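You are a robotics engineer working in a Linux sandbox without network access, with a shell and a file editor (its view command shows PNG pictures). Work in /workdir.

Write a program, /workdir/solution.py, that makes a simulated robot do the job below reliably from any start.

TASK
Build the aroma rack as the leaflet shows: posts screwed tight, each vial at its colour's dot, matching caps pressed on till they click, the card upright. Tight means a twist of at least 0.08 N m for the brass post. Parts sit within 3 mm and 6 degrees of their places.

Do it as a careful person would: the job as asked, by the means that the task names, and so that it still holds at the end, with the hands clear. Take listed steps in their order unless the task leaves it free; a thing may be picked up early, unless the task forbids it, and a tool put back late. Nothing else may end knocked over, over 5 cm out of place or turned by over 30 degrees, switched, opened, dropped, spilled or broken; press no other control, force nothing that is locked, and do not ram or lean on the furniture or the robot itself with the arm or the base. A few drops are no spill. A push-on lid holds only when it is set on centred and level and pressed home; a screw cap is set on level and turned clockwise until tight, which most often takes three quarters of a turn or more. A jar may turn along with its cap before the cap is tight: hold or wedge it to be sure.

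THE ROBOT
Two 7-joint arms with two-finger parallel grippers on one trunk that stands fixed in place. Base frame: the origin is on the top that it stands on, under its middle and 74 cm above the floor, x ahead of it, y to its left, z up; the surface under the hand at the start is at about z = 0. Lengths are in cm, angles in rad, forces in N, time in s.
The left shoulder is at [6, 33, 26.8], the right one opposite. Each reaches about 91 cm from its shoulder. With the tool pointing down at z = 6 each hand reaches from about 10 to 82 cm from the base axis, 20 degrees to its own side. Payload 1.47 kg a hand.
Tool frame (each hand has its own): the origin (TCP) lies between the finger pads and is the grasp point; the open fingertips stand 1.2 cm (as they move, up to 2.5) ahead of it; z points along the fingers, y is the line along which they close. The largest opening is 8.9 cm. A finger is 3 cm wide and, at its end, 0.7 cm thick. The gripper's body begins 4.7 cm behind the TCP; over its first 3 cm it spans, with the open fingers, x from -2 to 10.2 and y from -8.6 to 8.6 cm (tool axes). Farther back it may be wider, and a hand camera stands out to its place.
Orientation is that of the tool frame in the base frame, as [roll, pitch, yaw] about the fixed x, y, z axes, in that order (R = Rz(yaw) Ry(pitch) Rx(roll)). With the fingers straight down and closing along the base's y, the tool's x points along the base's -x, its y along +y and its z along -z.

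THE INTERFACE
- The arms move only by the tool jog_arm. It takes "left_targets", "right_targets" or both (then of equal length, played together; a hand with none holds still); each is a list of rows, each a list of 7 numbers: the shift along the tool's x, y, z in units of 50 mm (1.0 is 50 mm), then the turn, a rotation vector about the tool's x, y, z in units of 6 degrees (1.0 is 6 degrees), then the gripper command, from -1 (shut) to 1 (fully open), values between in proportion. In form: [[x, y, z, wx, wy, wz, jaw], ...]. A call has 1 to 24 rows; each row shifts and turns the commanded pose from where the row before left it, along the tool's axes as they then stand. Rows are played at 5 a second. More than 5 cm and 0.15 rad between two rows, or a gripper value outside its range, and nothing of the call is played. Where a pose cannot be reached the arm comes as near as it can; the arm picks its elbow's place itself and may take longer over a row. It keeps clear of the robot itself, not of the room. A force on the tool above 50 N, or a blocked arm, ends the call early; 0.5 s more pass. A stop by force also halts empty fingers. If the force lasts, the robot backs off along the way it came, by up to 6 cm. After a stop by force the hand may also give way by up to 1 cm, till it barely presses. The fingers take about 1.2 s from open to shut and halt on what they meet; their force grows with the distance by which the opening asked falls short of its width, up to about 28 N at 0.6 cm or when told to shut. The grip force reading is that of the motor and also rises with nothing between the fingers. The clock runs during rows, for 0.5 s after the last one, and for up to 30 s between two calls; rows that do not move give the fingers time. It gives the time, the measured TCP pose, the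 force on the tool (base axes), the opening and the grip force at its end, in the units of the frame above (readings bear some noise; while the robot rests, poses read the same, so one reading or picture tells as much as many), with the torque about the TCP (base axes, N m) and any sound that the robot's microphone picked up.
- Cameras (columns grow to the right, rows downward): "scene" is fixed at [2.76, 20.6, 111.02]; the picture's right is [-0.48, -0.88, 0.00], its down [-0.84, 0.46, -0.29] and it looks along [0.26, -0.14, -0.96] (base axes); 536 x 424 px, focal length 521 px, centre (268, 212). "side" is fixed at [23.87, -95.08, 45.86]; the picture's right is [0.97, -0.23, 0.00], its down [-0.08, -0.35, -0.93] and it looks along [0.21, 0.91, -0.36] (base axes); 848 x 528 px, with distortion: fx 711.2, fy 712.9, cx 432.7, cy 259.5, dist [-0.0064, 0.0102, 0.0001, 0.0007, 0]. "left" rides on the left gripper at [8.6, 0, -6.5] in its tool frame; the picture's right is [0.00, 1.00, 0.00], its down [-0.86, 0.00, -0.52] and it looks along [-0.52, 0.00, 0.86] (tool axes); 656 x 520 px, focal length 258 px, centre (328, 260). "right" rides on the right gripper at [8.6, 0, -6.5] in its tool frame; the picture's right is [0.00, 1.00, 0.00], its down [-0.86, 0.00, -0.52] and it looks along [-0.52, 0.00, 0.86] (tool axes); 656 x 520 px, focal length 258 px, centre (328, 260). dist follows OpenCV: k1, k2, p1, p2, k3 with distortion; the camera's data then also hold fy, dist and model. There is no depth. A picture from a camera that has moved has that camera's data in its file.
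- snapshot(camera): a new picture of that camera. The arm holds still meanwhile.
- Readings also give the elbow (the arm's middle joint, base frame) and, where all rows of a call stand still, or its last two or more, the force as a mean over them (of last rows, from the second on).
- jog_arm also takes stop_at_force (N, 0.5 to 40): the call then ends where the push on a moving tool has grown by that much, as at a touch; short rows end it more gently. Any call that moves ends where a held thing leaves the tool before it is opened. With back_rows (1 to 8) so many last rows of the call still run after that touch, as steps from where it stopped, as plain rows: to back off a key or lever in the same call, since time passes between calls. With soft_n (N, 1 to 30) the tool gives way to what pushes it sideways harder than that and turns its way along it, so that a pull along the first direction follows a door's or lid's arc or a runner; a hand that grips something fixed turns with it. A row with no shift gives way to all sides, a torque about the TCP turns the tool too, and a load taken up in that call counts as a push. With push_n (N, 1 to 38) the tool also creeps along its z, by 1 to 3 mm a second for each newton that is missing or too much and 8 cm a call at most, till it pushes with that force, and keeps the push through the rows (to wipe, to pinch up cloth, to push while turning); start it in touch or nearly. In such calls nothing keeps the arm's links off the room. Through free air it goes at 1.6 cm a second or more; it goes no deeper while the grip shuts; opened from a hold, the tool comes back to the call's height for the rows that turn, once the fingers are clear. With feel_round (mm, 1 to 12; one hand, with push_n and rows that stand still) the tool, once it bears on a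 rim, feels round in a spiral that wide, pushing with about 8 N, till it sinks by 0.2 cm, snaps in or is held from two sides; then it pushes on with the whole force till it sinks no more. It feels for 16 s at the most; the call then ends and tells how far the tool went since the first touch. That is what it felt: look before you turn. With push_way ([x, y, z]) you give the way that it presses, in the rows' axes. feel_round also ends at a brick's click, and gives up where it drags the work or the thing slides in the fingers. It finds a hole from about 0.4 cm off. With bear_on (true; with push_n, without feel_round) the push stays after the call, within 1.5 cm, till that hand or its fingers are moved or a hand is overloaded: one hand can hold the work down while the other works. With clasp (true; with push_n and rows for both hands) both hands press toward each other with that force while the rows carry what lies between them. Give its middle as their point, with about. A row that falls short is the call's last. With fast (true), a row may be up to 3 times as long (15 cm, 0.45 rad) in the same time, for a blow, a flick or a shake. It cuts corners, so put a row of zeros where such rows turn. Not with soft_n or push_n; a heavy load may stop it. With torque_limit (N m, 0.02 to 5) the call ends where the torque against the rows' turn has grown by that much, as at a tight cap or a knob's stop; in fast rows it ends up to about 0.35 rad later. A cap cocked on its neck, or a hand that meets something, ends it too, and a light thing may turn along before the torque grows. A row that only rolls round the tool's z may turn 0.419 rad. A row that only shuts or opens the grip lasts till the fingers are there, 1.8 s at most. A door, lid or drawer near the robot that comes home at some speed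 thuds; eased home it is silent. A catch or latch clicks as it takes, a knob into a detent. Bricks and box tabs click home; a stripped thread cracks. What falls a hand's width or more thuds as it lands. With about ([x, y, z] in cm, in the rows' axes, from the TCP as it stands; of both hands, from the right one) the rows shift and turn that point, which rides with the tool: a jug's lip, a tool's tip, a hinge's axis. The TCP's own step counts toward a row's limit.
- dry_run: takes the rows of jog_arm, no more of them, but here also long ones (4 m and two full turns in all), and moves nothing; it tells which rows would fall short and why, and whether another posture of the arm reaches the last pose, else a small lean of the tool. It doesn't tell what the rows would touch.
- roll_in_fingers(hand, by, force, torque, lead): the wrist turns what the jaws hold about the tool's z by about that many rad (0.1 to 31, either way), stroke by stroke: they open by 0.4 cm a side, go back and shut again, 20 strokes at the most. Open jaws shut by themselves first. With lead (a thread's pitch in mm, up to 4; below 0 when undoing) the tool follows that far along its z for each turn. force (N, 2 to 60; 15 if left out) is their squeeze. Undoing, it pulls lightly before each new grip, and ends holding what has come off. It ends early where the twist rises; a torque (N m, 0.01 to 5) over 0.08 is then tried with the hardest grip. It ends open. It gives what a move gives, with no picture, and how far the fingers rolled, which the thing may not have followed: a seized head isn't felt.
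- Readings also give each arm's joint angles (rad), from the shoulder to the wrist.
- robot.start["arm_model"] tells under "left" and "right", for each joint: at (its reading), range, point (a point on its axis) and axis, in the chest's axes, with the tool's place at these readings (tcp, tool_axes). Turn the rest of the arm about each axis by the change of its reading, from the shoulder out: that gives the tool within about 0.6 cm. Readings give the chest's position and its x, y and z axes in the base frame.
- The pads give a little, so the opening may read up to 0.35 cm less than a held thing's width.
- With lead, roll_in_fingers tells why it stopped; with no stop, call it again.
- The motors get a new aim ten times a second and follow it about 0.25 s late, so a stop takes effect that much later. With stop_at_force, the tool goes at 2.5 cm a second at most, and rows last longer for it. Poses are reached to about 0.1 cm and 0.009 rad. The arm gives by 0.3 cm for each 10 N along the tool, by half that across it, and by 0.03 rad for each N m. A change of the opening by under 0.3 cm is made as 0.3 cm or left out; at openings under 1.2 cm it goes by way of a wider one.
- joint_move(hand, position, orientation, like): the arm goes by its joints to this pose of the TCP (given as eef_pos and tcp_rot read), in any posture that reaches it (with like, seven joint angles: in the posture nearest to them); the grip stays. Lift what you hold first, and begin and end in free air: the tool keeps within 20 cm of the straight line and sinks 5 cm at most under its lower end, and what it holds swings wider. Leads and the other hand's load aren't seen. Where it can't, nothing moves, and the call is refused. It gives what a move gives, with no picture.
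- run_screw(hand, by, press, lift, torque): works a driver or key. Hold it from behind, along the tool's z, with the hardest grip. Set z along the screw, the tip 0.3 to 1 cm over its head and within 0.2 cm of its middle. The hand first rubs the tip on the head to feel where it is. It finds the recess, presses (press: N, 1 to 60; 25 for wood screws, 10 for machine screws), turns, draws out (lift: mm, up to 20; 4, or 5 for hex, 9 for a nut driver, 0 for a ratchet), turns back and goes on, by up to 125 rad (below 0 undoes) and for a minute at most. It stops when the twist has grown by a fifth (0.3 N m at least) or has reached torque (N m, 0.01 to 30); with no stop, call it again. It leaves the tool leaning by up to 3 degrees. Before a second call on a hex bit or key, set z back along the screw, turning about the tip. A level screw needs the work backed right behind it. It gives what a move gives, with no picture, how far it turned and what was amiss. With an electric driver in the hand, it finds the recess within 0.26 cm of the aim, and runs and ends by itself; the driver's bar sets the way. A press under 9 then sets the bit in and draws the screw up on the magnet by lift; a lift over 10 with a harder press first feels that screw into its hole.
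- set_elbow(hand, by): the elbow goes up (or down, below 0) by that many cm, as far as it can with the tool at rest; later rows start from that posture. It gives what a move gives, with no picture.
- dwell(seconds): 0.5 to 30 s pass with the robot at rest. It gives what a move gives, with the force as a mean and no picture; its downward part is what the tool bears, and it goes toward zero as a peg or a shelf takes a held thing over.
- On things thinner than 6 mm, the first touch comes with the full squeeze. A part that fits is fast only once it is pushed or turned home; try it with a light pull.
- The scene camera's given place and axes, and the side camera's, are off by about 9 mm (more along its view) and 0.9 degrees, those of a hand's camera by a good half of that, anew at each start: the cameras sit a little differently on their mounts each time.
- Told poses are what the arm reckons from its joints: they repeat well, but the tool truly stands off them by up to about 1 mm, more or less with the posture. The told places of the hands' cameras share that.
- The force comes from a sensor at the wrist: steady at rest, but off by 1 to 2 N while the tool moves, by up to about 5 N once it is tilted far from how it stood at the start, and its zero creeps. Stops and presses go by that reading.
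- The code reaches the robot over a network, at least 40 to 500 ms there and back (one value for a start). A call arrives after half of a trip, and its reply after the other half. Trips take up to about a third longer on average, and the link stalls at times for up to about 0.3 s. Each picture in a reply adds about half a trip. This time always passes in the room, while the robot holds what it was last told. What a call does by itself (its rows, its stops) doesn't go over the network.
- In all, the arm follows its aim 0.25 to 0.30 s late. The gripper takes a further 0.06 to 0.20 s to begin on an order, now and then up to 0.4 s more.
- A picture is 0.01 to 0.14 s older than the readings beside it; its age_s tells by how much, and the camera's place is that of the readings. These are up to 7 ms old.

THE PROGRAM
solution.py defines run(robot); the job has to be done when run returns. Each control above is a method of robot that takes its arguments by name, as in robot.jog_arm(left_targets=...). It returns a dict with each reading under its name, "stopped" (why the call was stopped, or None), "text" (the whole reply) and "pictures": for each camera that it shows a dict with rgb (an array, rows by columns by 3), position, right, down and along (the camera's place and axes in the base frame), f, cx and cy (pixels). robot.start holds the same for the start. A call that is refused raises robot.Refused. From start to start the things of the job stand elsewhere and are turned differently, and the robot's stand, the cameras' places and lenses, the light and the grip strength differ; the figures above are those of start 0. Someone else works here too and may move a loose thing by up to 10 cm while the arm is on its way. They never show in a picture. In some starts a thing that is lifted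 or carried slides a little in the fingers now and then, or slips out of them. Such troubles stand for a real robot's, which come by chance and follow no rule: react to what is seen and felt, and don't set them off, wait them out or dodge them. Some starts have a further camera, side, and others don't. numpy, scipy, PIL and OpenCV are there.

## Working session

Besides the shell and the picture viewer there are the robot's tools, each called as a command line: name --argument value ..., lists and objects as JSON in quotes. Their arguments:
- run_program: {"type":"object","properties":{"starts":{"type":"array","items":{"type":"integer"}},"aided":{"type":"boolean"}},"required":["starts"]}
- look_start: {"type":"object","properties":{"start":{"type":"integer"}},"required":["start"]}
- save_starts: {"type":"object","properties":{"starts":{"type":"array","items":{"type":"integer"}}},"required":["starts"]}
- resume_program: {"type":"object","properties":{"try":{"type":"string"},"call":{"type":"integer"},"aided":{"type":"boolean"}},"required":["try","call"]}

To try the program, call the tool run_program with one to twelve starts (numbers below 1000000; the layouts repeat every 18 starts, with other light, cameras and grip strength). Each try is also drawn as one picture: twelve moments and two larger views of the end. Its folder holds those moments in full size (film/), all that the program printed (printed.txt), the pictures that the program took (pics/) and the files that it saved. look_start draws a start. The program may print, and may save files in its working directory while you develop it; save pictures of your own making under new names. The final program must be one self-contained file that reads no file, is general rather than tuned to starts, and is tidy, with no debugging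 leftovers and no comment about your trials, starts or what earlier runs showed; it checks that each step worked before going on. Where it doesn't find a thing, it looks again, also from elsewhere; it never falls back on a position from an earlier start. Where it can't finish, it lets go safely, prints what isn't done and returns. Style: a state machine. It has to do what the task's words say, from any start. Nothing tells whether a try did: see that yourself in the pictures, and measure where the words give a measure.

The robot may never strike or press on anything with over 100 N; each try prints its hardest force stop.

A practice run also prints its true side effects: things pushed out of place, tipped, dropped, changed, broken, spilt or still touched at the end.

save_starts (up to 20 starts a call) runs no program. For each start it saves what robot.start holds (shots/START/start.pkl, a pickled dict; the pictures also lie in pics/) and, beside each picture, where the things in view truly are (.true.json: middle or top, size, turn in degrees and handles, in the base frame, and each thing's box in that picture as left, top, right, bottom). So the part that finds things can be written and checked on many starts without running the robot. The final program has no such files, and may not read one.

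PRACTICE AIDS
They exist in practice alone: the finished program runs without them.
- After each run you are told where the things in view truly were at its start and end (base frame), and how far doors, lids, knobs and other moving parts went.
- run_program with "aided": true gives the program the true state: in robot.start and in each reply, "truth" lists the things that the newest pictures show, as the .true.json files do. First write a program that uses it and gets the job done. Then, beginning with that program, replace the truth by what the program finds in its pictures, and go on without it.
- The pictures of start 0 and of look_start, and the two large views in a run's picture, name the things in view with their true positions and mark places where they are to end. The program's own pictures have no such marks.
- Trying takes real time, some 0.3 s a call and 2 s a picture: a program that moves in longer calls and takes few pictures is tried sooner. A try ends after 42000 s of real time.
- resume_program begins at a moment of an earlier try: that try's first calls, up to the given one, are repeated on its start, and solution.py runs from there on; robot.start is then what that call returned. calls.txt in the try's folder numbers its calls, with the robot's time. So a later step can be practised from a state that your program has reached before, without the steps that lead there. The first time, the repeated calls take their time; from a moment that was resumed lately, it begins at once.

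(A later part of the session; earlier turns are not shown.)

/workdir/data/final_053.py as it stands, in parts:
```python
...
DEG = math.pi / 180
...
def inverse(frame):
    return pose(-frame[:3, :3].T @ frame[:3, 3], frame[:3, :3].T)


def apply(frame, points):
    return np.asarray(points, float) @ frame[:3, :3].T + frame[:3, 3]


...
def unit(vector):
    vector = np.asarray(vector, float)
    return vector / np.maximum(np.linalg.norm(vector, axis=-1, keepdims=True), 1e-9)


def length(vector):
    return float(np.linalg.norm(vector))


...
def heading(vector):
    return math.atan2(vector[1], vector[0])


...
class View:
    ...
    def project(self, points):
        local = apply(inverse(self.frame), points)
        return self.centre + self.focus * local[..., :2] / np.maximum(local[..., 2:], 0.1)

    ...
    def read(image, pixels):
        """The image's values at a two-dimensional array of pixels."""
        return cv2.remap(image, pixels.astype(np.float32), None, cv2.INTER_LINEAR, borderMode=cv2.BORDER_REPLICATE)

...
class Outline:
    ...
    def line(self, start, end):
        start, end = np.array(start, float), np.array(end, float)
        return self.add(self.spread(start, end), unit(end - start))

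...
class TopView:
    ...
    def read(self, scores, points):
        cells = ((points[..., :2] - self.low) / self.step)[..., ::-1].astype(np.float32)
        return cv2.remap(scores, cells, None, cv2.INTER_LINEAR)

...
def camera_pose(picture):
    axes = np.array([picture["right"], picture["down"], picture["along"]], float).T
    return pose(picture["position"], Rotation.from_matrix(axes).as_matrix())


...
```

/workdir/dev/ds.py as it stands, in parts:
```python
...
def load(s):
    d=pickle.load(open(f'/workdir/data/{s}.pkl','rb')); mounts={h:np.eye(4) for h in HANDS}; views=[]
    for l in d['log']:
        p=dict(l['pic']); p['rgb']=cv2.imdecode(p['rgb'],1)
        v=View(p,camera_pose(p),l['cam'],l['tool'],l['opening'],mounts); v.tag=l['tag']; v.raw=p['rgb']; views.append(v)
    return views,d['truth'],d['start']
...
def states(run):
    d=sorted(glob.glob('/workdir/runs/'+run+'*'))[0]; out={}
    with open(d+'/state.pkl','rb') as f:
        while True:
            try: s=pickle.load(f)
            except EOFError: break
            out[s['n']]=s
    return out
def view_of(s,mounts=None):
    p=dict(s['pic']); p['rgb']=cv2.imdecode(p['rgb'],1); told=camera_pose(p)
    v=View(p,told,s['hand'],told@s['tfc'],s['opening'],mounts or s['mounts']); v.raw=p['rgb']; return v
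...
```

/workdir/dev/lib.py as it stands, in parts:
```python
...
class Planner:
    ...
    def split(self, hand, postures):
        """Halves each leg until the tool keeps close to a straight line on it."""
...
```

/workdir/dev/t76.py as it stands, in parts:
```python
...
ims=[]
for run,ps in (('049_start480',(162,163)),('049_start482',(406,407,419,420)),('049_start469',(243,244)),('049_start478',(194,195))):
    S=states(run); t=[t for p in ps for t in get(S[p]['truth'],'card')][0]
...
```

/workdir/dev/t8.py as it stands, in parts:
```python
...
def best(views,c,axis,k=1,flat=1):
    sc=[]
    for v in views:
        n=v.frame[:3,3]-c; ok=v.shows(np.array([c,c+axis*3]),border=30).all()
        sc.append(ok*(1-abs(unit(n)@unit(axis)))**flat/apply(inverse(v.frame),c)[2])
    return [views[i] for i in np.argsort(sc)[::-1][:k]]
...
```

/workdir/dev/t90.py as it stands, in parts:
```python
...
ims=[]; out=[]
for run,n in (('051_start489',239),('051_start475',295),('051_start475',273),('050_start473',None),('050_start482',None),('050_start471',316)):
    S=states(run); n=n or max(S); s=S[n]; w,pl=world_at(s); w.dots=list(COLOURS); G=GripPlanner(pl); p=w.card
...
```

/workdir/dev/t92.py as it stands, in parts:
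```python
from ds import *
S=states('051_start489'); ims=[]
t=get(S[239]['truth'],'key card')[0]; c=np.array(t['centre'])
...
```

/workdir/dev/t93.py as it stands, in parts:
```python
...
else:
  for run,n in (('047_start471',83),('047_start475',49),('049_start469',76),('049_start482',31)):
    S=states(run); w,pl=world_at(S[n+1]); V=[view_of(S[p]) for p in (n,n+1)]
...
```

```bash
cd /workdir; cmp solution.py data/final_053.py && echo same; ls runs/053_start518 runs/053_start518/film; ls runs/053_start518/pics | wc -l; cut -c1-200 runs/053_start518/calls.txt | sed -n '60,280p' | grep -v snapshot | cut -c1-130 | head -170
```

```text
same
runs/053_start518:
calls.txt
film
film.png
pics
printed.txt
solution.py

runs/053_start518/film:
00_0s.png
01_26s.png
02_47s.png
03_70s.png
04_99s.png
05_129s.png
06_154s.png
07_228s.png
08_286s.png
09_360s.png
10_448s.png
11_608s.png
172
61 104.1 s joint_move
62 105.2 s jog_arm
64 107.4 s joint_move
65 108.5 s jog_arm
67 112.8 s joint_move
68 113.9 s jog_arm
70 116.3 s joint_move
71 117.5 s jog_arm
73 120.7 s joint_move
74 121.8 s jog_arm
76 123.8 s joint_move
77 124.9 s jog_arm
79 126.8 s joint_move
80 129.2 s joint_move
81 130.7 s joint_move
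82 133.1 s joint_move
83 134.1 s jog_arm
85 136.2 s joint_move
86 137.3 s jog_arm
88 141.2 s joint_move
89 142.3 s jog_arm
91 145.2 s joint_move
92 146.2 s jog_arm
94 148.0 s joint_move
95 150.4 s joint_move
96 151.5 s jog_arm
98 154.1 s joint_move
99 155.2 s jog_arm
101 183.6 s joint_move
102 184.7 s jog_arm
104 188.8 s joint_move
105 189.9 s jog_arm
107 196.7 s joint_move
108 200.0 s joint_move
109 201.1 s jog_arm
111 204.8 s joint_move
112 210.9 s joint_move
113 212.0 s jog_arm
115 228.1 s jog_arm
116 234.1 s joint_move
117 235.4 s joint_move
118 236.4 s jog_arm
120 238.6 s jog_arm
121 241.9 s jog_arm
123 243.8 s jog_arm
125 245.5 s jog_arm
126 246.9 s jog_arm
128 248.9 s joint_move
129 250.0 s dwell
131 255.8 s jog_arm
132 257.2 s jog_arm
133 258.7 s jog_arm
134 261.2 s jog_arm
136 264.3 s joint_move
137 266.2 s jog_arm
139 271.1 s joint_move
140 272.1 s jog_arm
142 277.0 s joint_move
143 279.2 s joint_move
144 281.1 s joint_move
145 283.0 s joint_move
146 284.1 s jog_arm
148 286.3 s jog_arm
149 289.6 s jog_arm
151 291.5 s jog_arm
153 293.2 s jog_arm
154 294.7 s jog_arm
156 297.1 s joint_move
157 298.2 s dwell
159 304.5 s jog_arm
160 306.0 s jog_arm
161 307.5 s jog_arm
162 309.7 s jog_arm
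164 312.4 s joint_move
165 314.5 s jog_arm
167 319.0 s joint_move
168 320.1 s jog_arm
170 322.8 s joint_move
171 326.0 s joint_move
172 328.1 s joint_move
173 330.2 s joint_move
174 331.5 s jog_arm
176 333.8 s jog_arm
177 339.1 s jog_arm
179 340.4 s jog_arm
180 342.7 s jog_arm
181 345.1 s joint_move
182 347.4 s jog_arm
184 351.8 s joint_move
185 352.9 s jog_arm
187 355.4 s joint_move
188 356.5 s jog_arm
190 360.0 s joint_move
191 361.1 s jog_arm
193 363.9 s joint_move
194 365.0 s jog_arm
196 368.2 s joint_move
197 369.3 s jog_arm
199 372.7 s joint_move
200 373.8 s jog_arm
202 379.8 s joint_move
203 380.9 s jog_arm
205 383.4 s joint_move
206 384.5 s jog_arm
208 386.2 s joint_move
209 387.3 s jog_arm
211 390.2 s joint_move
212 391.3 s jog_arm
214 397.4 s joint_move
215 398.5 s jog_arm
217 399.6 s joint_move
218 400.7 s jog_arm
220 404.3 s joint_move
221 406.2 s jog_arm
223 409.1 s joint_move
224 410.1 s jog_arm
226 414.7 s joint_move
227 415.8 s jog_arm
229 418.0 s jog_arm
230 423.5 s jog_arm
232 425.4 s jog_arm
234 427.1 s jog_arm
235 429.2 s jog_arm
237 431.1 s joint_move
238 432.8 s joint_move
239 433.9 s dwell
241 439.9 s jog_arm
242 441.4 s jog_arm
243 442.8 s jog_arm
244 445.3 s jog_arm
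246 447.7 s joint_move
247 449.6 s jog_arm
249 452.8 s jog_arm
250 458.6 s jog_arm
252 459.9 s jog_arm
253 461.6 s jog_arm
255 463.4 s jog_arm
256 465.7 s jog_arm
258 470.5 s joint_move
259 471.6 s dwell
261 474.4 s jog_arm
263 475.8 s jog_arm
264 477.4 s jog_arm
265 482.0 s jog_arm
266 543.1 s roll_in_fingers
267 587.9 s roll_in_fingers
268 589.1 s jog_arm
269 591.6 s jog_arm
270 593.3 s jog_arm
272 596.0 s joint_move
273 598.7 s jog_arm
275 599.8 s joint_move
276 600.9 s jog_arm
278 603.7 s joint_move
279 605.8 s joint_move
280 607.8 s joint_move
```

View /workdir/runs/053_start518/film.png

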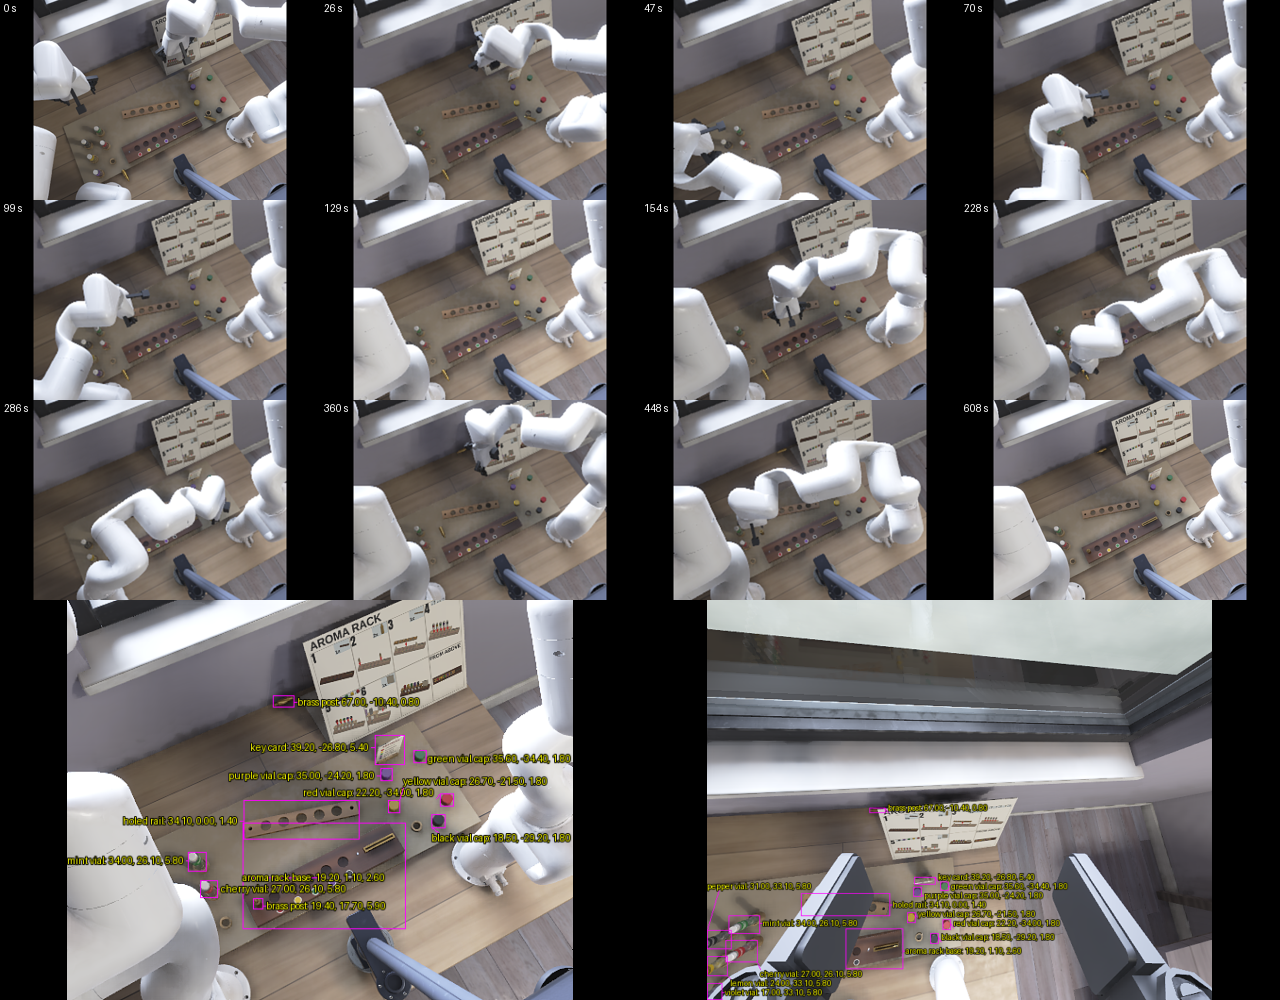

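```bash
cd /workdir; cat dev/bycall.py; sed -n '140,186p' runs/053_start518/calls.txt | paste - - - -; ls runs/053_start518/pics | sed -n '60,130p' | paste -s
```

```text
import cv2,glob,numpy as np,sys
d=glob.glob('/workdir/runs/'+sys.argv[1]+'*')[0]
f=sorted(glob.glob(d+'/pics/*.png'),key=lambda x:int(x.split('/')[-1].split('_')[0])); f=[x for x in f if not x.split('/')[-1].startswith('000')]
snaps=[int(l.split()[0]) for l in open(d+'/calls.txt') if 'snapshot' in l]
ims=[]
for a in sys.argv[2:]:
    im=cv2.imread(f[snaps.index(int(a))]); cv2.putText(im,a,(5,20),0,0.7,(0,0,255),2); ims.append(im)
n=2 if len(ims) in (2,4) else 3 if len(ims)>1 else 1
while len(ims)%n: ims.append(ims[0]*0)
cv2.imwrite('/workdir/v/a.png',np.vstack([np.hstack(ims[i:i+n]) for i in range(0,len(ims),n)])); print(len(f),len(snaps))
140 272.1 s jog_arm	141 272.3 s snapshot	142 277.0 s joint_move	143 279.2 s joint_move
144 281.1 s joint_move	145 283.0 s joint_move	146 284.1 s jog_arm	147 284.2 s snapshot
148 286.3 s jog_arm	149 289.6 s jog_arm	150 289.7 s snapshot	151 291.5 s jog_arm
152 291.7 s snapshot	153 293.2 s jog_arm	154 294.7 s jog_arm	155 294.9 s snapshot
156 297.1 s joint_move	157 298.2 s dwell	158 298.4 s snapshot	159 304.5 s jog_arm
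160 306.0 s jog_arm	161 307.5 s jog_arm	162 309.7 s jog_arm	163 309.9 s snapshot
164 312.4 s joint_move	165 314.5 s jog_arm	166 314.6 s snapshot	167 319.0 s joint_move
168 320.1 s jog_arm	169 320.2 s snapshot	170 322.8 s joint_move	171 326.0 s joint_move
172 328.1 s joint_move	173 330.2 s joint_move	174 331.5 s jog_arm	175 331.8 s snapshot
176 333.8 s jog_arm	177 339.1 s jog_arm	178 339.2 s snapshot	179 340.4 s jog_arm
180 342.7 s jog_arm	181 345.1 s joint_move	182 347.4 s jog_arm	183 347.5 s snapshot
184 351.8 s joint_move	185 352.9 s jog_arm	186 353.0 s snapshot	
108_right.png	111_right.json	111_right.png	115_right.json	115_right.png	119_right.json	119_right.png	123_right.json	123_right.png	127_right.json	127_right.png	130_right.json	130_right.png	135_right.json	135_right.png	140_right.json	140_right.png	146_right.json	146_right.png	150_right.json	150_right.png	152_right.json	152_right.png	155_right.json	155_right.png	158_right.json	158_right.png	164_right.json	164_right.png	167_right.json	167_right.png	171_right.json	171_right.png	177_left.json	177_left.png	181_left.json	181_left.png	183_left.json	183_left.png	186_left.json	186_left.png	189_left.json	189_left.png	195_left.json	195_left.png	198_left.json	198_left.png	201_left.json	201_left.png	208_right.json	208_right.png	211_right.json	211_right.png	217_right.json	217_right.png	220_right.json	220_right.png	223_right.json	223_right.png	227_right.json	227_right.png	230_right.json	230_right.png	233_right.json	233_right.png	236_right.json	236_right.png	240_right.json	240_right.png	243_right.json	243_right.png
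```

```bash
cd /workdir; python dev/bycall.py 053_start518 163 166 169 175 178 183
```

```text
82 82
```

View /workdir/v/a.png

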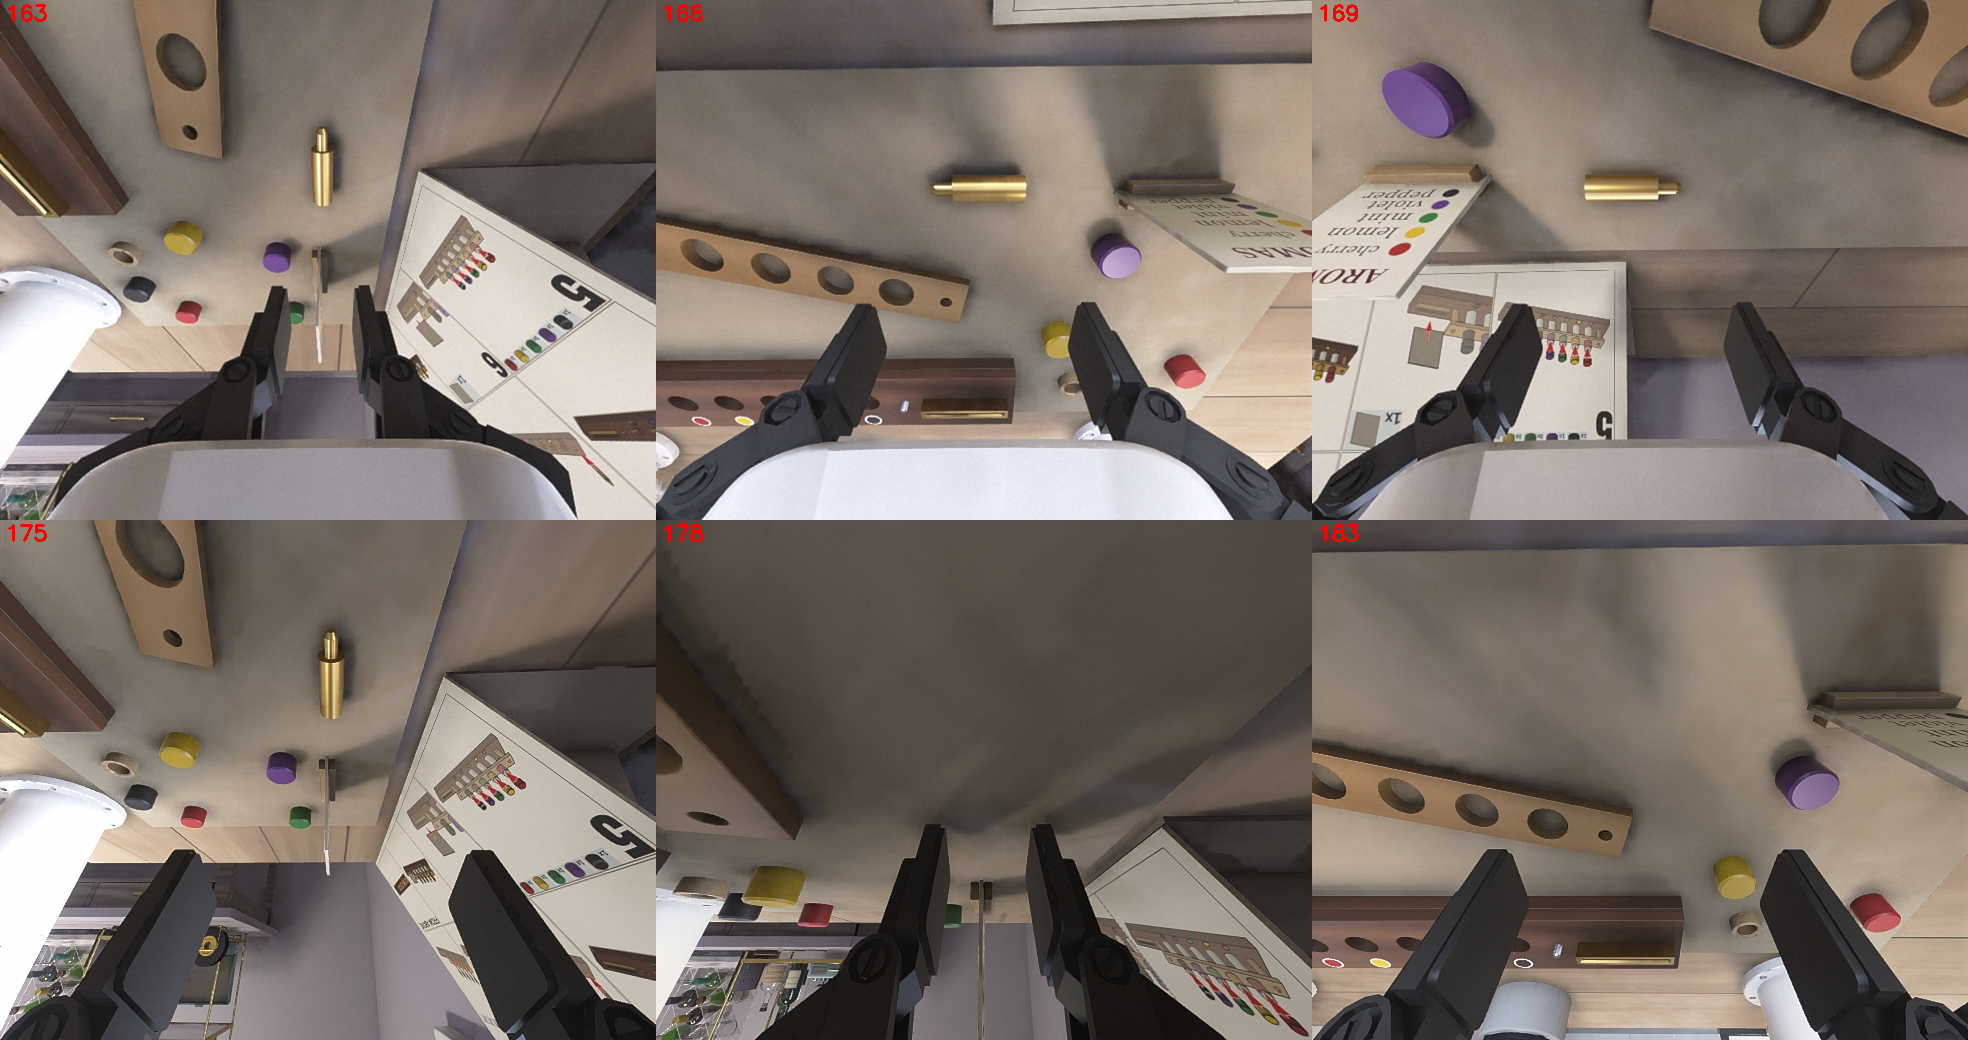

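```bash
cd /workdir; cat > solution.py <<'EOF'
def run(robot):
    for i in range(6):
        r = robot.snapshot(camera='scene') if i % 2 else robot.snapshot(camera='left')
        print(r.get('t'), [(t['centre'], t['yaw'], t['tilt']) for t in r.get('truth', []) if 'post' in t['name']], robot.start['left_eef_pos'], robot.start['right_eef_pos'])
        if i % 2: robot.dwell(seconds=2)
EOF
python - <<'EOF'
import json,glob
f=sorted(glob.glob('/workdir/runs/053_start518/pics/*.json'),key=lambda x:int(x.split('/')[-1].split('_')[0])); f=[x for x in f if not x.split('/')[-1].startswith('000')]
snaps=[int(l.split()[0]) for l in open('/workdir/runs/053_start518/calls.txt') if 'snapshot' in l]
import numpy as np
for c,px in ((163,(322,178)),(166,(990-656,188)),(169,(1620-1312,188)),(175,(331,686-520)),(178,None)):
    j=json.load(open(f[snaps.index(c)]))
    if px is None: print(c,j); continue
    d=np.array(j['right'])*(px[0]-j['cx'])/j['f']+np.array(j['down'])*(px[1]-j['cy'])/j['f']+np.array(j['along']); p=np.array(j['position'])
    print(c,f[snaps.index(c)][-14:],p+d*(1.7-p[2])/d[2])
EOF
```

```text
163 /195_left.json [ 39.23817446 -15.5544473    1.7       ]
166 /198_left.json [ 39.75196897 -15.07580936   1.7       ]
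169 /201_left.json [ 39.63883934 -15.87605586   1.7       ]
175 208_right.json [ 39.84775357 -14.76505608   1.7       ]
178 {'position': [39.68, -3.57, 6.46], 'right': [1.0, -0.0048, -0.0032], 'down': [-0.0001, -0.571, 0.821], 'along': [-0.0057, -0.821, -0.571], 'f': 258.1, 'cx': 328.0, 'cy': 260.0, 'age_s': 0.031}
```

resume_program --try "053_start518" --call 176 --aided true

```text
start 518: the program ran to its end; ended at 343 s after 9 calls; force stops 0; side effects: none; picture: runs/054_start518/film.png
truly, at the start (base frame, cm): aroma rack base middle [19.3, 1.1, 2.6], turned -90.0 degrees; holed rail middle [34.1, 0.0, 1.4], turned 75.0 degrees; cherry vial middle [27.0, 26.1, 5.8], turned -90.0 degrees; lemon vial middle [24.0, 33.1, 5.8], turned -90.0 degrees; mint vial middle [34.0, 26.1, 5.8], turned -90.0 degrees; violet vial middle [17.0, 33.1, 5.8], turned -90.0 degrees; pepper vial middle [31.0, 33.1, 5.8], turned -90.0 degrees; key card middle [39.2, -26.9, 5.4], turned -90.0 degrees; brass post middle [11.3, 23.4, 1.1], turned -180.0 degrees; brass post middle [16.9, -23.2, 1.7], turned 51.0 degrees; red vial cap middle [22.2, -34.0, 1.8], turned 1.0 degrees; yellow vial cap middle [26.7, -21.5, 1.8], turned 62.0 degrees; green vial cap middle [35.6, -34.4, 1.8], turned -47.0 degrees; purple vial cap middle [35.0, -24.2, 1.8], turned -173.0 degrees; black vial cap middle [18.5, -29.2, 1.8], turned 46.0 degrees; aroma rack leaflet middle [57.4, -36.4, 13.3], turned -89.0 degrees
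truly, at the end (base frame, cm): aroma rack base middle [19.3, 1.1, 2.6], turned -90.0 degrees; holed rail middle [34.1, 0.0, 1.4], turned 75.0 degrees; cherry vial middle [27.0, 26.1, 5.8], turned -90.0 degrees; lemon vial middle [24.0, 33.1, 5.8], turned -90.0 degrees; mint vial middle [34.0, 26.1, 5.8], turned -90.0 degrees; violet vial middle [17.0, 33.1, 5.8], turned -90.0 degrees; pepper vial middle [31.0, 33.1, 5.8], turned -90.0 degrees; key card middle [39.2, -26.9, 5.4], turned -90.0 degrees; brass post middle [29.6, 16.9, 1.7], turned -91.0 degrees; brass post middle [39.7, -14.8, 1.7], turned 180.0 degrees; red vial cap middle [22.2, -34.0, 1.8], turned 1.0 degrees; yellow vial cap middle [26.7, -21.5, 1.8], turned 62.0 degrees; green vial cap middle [35.6, -34.4, 1.8], turned -47.0 degrees; purple vial cap middle [35.0, -24.2, 1.8], turned -173.0 degrees; black vial cap middle [18.5, -29.2, 1.8], turned 46.0 degrees; beige work board middle [29.6, 1.1, 1.6], turned -90.0 degrees
None [([29.6, 16.9, 1.7], -91.0, 90), ([39.7, -14.8, 1.7], 180.0, 90)] [49.2, 27.84, 74.44] [39.63, -14.1, 15.05]
None [([29.6, 16.9, 1.7], -91.0, 90), ([39.7, -14.8, 1.7], 180.0, 90)] [49.2, 27.84, 74.44] [39.63, -14.1, 15.05]
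None [([29.6, 16.9, 1.7], -91.0, 90), ([39.7, -14.8, 1.7], 180.0, 90)] [49.2, 27.84, 74.44] [39.63, -14.1, 15.05]
None [([29.6, 16.9, 1.7], -91.0, 90), ([39.7, -14.8, 1.7], 180.0, 90)] [49.2, 27.84, 74.44] [39.63, -14.1, 15.05]
None [([29.6, 16.9, 1.7], -91.0, 90), ([39.7, -14.8, 1.7], 180.0, 90)] [49.2, 27.84, 74.44] [39.63, -14.1, 15.05]
None [([29.6, 16.9, 1.7], -91.0, 90), ([39.7, -14.8, 1.7], 180.0, 90)] [49.2, 27.84, 74.44] [39.63, -14.1, 15.05]
```

```bash
cd /workdir; cp data/final_053.py solution.py
```

```text
(no output)
```

```bash
cd /workdir; cat > solution.py <<'EOF'
import numpy as np
from scipy.spatial.transform import Rotation
def run(robot):
    R = Rotation.from_euler('xyz', robot.start['right_tcp_rot']).as_matrix()
    jaw = 2 * robot.start['right_gripper_width'] / 8.9 - 1
    step = (R.T @ np.array([0, 0, -1.0]) / 5).tolist()
    for i in range(12):
        r = robot.jog_arm(right_targets=[step + [0, 0, 0, jaw]], stop_at_force=5)
        s = robot.snapshot(camera='right')
        print(r['t'], r['right_eef_pos'], r['right_contact_force'], [(t['centre'], t['yaw']) for t in s.get('truth', []) if 'post' in t['name']])
    for i in range(5):
        robot.dwell(seconds=0.5)
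        s = robot.snapshot(camera='scene')
        print([(t['centre'], t['yaw']) for t in s.get('truth', []) if 'post' in t['name']])
EOF
```

```text
(no output)
```

resume_program --try "053_start518" --call 176 --aided true

```text
start 518: the program ran to its end; ended at 356 s after 34 calls; force stops 0; side effects: aroma board is still touched; picture: runs/055_start518/film.png
truly, at the start (base frame, cm): aroma rack base middle [19.3, 1.1, 2.6], turned -90.0 degrees; holed rail middle [34.1, 0.0, 1.4], turned 75.0 degrees; cherry vial middle [27.0, 26.1, 5.8], turned -90.0 degrees; lemon vial middle [24.0, 33.1, 5.8], turned -90.0 degrees; mint vial middle [34.0, 26.1, 5.8], turned -90.0 degrees; violet vial middle [17.0, 33.1, 5.8], turned -90.0 degrees; pepper vial middle [31.0, 33.1, 5.8], turned -90.0 degrees; key card middle [39.2, -26.9, 5.4], turned -90.0 degrees; brass post middle [11.3, 23.4, 1.1], turned -180.0 degrees; brass post middle [16.9, -23.2, 1.7], turned 51.0 degrees; red vial cap middle [22.2, -34.0, 1.8], turned 1.0 degrees; yellow vial cap middle [26.7, -21.5, 1.8], turned 62.0 degrees; green vial cap middle [35.6, -34.4, 1.8], turned -47.0 degrees; purple vial cap middle [35.0, -24.2, 1.8], turned -173.0 degrees; black vial cap middle [18.5, -29.2, 1.8], turned 46.0 degrees; aroma rack leaflet middle [57.4, -36.4, 13.3], turned -89.0 degrees
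truly, at the end (base frame, cm): aroma rack base middle [19.3, 1.1, 2.6], turned -90.0 degrees; holed rail middle [34.1, 0.0, 1.4], turned 75.0 degrees; cherry vial middle [27.0, 26.1, 5.8], turned -90.0 degrees; lemon vial middle [24.0, 33.1, 5.8], turned -90.0 degrees; mint vial middle [34.0, 26.1, 5.8], turned -90.0 degrees; violet vial middle [17.0, 33.1, 5.8], turned -90.0 degrees; pepper vial middle [31.0, 33.1, 5.8], turned -90.0 degrees; key card middle [39.2, -26.9, 5.4], turned -90.0 degrees; brass post middle [29.6, 16.9, 1.7], turned -91.0 degrees; brass post middle [67.0, -10.4, 0.8], turned -180.0 degrees; red vial cap middle [22.2, -34.0, 1.8], turned 1.0 degrees; yellow vial cap middle [26.7, -21.5, 1.8], turned 62.0 degrees; green vial cap middle [35.6, -34.4, 1.8], turned -47.0 degrees; purple vial cap middle [35.0, -24.2, 1.8], turned -173.0 degrees; black vial cap middle [18.5, -29.2, 1.8], turned 46.0 degrees; beige work board middle [29.6, 1.1, 1.6], turned -90.0 degrees
334.9 [39.66, -14.07, 14.07] [0.4, -0.4, -0.2] [([29.6, 16.9, 1.7], -91.0), ([39.7, -14.8, 1.7], 180.0)]
336.3 [39.63, -14.09, 13.07] [0.3, -0.4, -0.3] [([29.6, 16.9, 1.7], -91.0), ([39.7, -14.8, 1.7], 180.0)]
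337.5 [39.61, -14.06, 12.07] [0.3, -0.3, 0.0] [([29.6, 16.9, 1.7], -91.0), ([39.7, -14.8, 1.7], 180.0)]
338.8 [39.67, -14.17, 11.04] [0.2, -0.5, -0.5] [([29.6, 16.9, 1.7], -91.0), ([39.7, -14.8, 1.7], 180.0)]
340.1 [39.64, -14.18, 10.04] [0.4, -0.2, -0.3] [([29.6, 16.9, 1.7], -91.0), ([39.7, -14.8, 1.7], 180.0)]
341.3 [39.65, -14.13, 9.03] [0.1, -0.3, -0.3] [([29.6, 16.9, 1.7], -91.0), ([39.7, -14.8, 1.7], 180.0)]
342.6 [39.63, -14.13, 8.09] [0.2, -0.4, -0.3] [([29.6, 16.9, 1.7], -91.0), ([43.9, -10.5, 1.7], -1.0)]
343.9 [39.64, -14.11, 7.08] [0.4, -0.2, -0.1] [([29.6, 16.9, 1.7], -91.0), ([59.5, -10.4, 0.8], 0.0)]
345.1 [39.62, -14.11, 6.06] [0.2, -0.2, -0.2] [([29.6, 16.9, 1.7], -91.0), ([66.7, -10.4, 0.8], -180.0)]
346.4 [39.61, -14.13, 5.05] [0.3, -0.3, -0.3] [([29.6, 16.9, 1.7], -91.0), ([67.0, -10.4, 0.8], -180.0)]
347.7 [39.61, -14.14, 4.09] [0.3, -0.5, -0.1] [([29.6, 16.9, 1.7], -91.0), ([67.0, -10.4, 0.8], -180.0)]
349.0 [39.61, -14.13, 3.79] [-0.2, -0.2, 0.5] [([29.6, 16.9, 1.7], -91.0), ([67.0, -10.4, 0.8], -180.0)]
[([29.6, 16.9, 1.7], -91.0), ([67.0, -10.4, 0.8], -180.0)]
[([29.6, 16.9, 1.7], -91.0), ([67.0, -10.4, 0.8], -180.0)]
[([29.6, 16.9, 1.7], -91.0), ([67.0, -10.4, 0.8], -180.0)]
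[([29.6, 16.9, 1.7], -91.0), ([67.0, -10.4, 0.8], -180.0)]
[([29.6, 16.9, 1.7], -91.0), ([67.0, -10.4, 0.8], -180.0)]
```

```bash
cd /workdir; cp data/final_053.py solution.py
```

```text
(no output)
```

```bash
cd /workdir; cmp solution.py data/final_053.py; cd dev; sed -n 1,40p viz.py; cat > t94.py <<'EOF'
from ds import *
ims=[]
for run in ('051_start470','051_start475','051_start480','051_start486','051_start489','049_start469','049_start478','049_start484'):
    S=states(run); N=sorted(S); last=S[N[40]]; B=last['board']; pt=apply(B,(38.5,5,0)); best=[]
    for n in N:
        s=S[n]; p=s['pic']; told=camera_pose(p)@last['mounts'][s['hand']]; l=apply(inverse(told),pt)
        if l[2]>0 and abs(l[0]/l[2])<1.0 and -0.85<l[1]/l[2]<0.1 and told[2,3]>12: best.append((length(l)/abs(unit(told[:3,3]-pt)[2]),n))
    n=min(best)[1]; v=view_of(S[n],last['mounts'])
    xs=np.arange(32,44,0.04); ys=np.arange(0,10,0.04)
    P=apply(B,np.stack(np.meshgrid(xs,ys,[0.0]),-1)[:,:,0]); im=v.read(np.ascontiguousarray(v.raw[:,:,::-1]),v.project(P))
    for x in (36,37,38,39,40): cv2.line(im,(int((x-32)/0.04),0),(int((x-32)/0.04),60),(0,255,0) if x!=38 else (0,0,255),1)
    cv2.putText(im,run[-3:],(5,240),0,0.6,(0,0,255),2); ims.append(im); print(run,n,B[:2,3],heading(B[:3,0])/DEG,min(best)[0])
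cv2.imwrite('/workdir/v/a.png',np.vstack([np.hstack(ims[:4]),np.hstack(ims[4:])]))
EOF
python t94.py
```

```text
import numpy as np, cv2
def proj(pic,P):
    P=np.asarray(P,float)-pic['position']
    x,y,z=P@pic['right'],P@pic['down'],P@pic['along']
    return np.stack([pic['cx']+pic['f']*x/z,pic['cy']+pic.get('fy',pic['f'])*y/z],-1)
def ortho(pic,o,ex,ey,xr,yr,res=0.02,grid=1,pr=None):
    xs=np.arange(xr[0],xr[1],res); ys=np.arange(yr[0],yr[1],res)
    P=np.array(o,float)+xs[None,:,None]*np.array(ex,float)+ys[:,None,None]*np.array(ey,float)
    uv=(pr(P) if pr else proj(pic,P)-0.5).astype(np.float32)
    rgb=pic['rgb'] if isinstance(pic,dict) else pic
    im=cv2.remap(np.ascontiguousarray(rgb[:,:,::-1]),uv[...,0],uv[...,1],cv2.INTER_CUBIC)
    if grid:
        ov=im.copy()
        for x in np.arange(np.ceil(xr[0]/grid)*grid,xr[1],grid):
            c=int(round((x-xr[0])/res)); cv2.line(ov,(c,0),(c,im.shape[0]),(0,255,255),1); cv2.putText(im,f'{x:g}',(c+1,12),0,0.4,(0,0,255));cv2.putText(ov,f'{x:g}',(c+1,12),0,0.4,(0,0,255))
        for y in np.arange(np.ceil(yr[0]/grid)*grid,yr[1],grid):
            c=int(round((y-yr[0])/res)); cv2.line(ov,(0,c),(im.shape[1],c),(0,255,255),1); cv2.putText(im,f'{y:g}',(1,c-1),0,0.4,(0,0,255));cv2.putText(ov,f'{y:g}',(1,c-1),0,0.4,(0,0,255))
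        im=cv2.addWeighted(im,0.65,ov,0.35,0)
    return im
def tile(ims,n):
    h=max(i.shape[0] for i in ims); w=max(i.shape[1] for i in ims)
    ims=[cv2.copyMakeBorder(i,0,h-i.shape[0],0,w-i.shape[1],cv2.BORDER_CONSTANT) for i in ims]
    while len(ims)%n: ims.append(np.zeros_like(ims[0]))
    return np.vstack([np.hstack(ims[i:i+n]) for i in range(0,len(ims),n)])Traceback (most recent call last):
  File "/workdir/dev/t94.py", line 8, in <module>
    n=min(best)[1]; v=view_of(S[n],last['mounts'])
      ~~~^^^^^^
ValueError: min() iterable argument is empty
```

```bash
cd /workdir/dev; python - <<'EOF'
s=open('t94.py').read()
s=s.replace("pt=apply(B,(38.5,5,0)); best=[]","best=[]").replace("    for n in N:\n        s=S[n];","    for n,Y in itertools.product(N,(-10,-5,0,5,10,20)):\n        pt=apply(B,(38.5,Y,0)); s=S[n];").replace("[2]),n))","[2]),n,Y))").replace("abs(l[0]/l[2])<1.0 and -0.85<l[1]/l[2]<0.1","abs(l[0]/l[2])<1.15 and -0.9<l[1]/l[2]<0.5").replace("n=min(best)[1];","_,n,Y=min(best);").replace("ys=np.arange(0,10,0.04)","ys=Y+np.arange(-5,5,0.04)")
open('t94.py','w').write(s)
EOF
python t94.py
```

```text
051_start470 90 [30.68  2.1 ] 0.009500501969778313 80.61948622641287
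051_start475 152 [ 35.69 -12.86] -0.11017821737196468 67.7500566119327
051_start480 31 [29.88 -6.79] 0.1570339229471843 75.64496463175271
051_start486 264 [34.04  7.93] -0.9926659412059666 65.55503419287858
051_start489 46 [30.71  2.2 ] 0.012117933352818177 58.85030102205078
049_start469 51 [29.45  1.36] -0.4667406425864907 63.30059853780556
049_start478 12 [30.7   2.22] -0.01389480960566313 81.2458786235885
049_start484 315 [35.77  7.19] -0.1220242551423017 75.18825035582489
```

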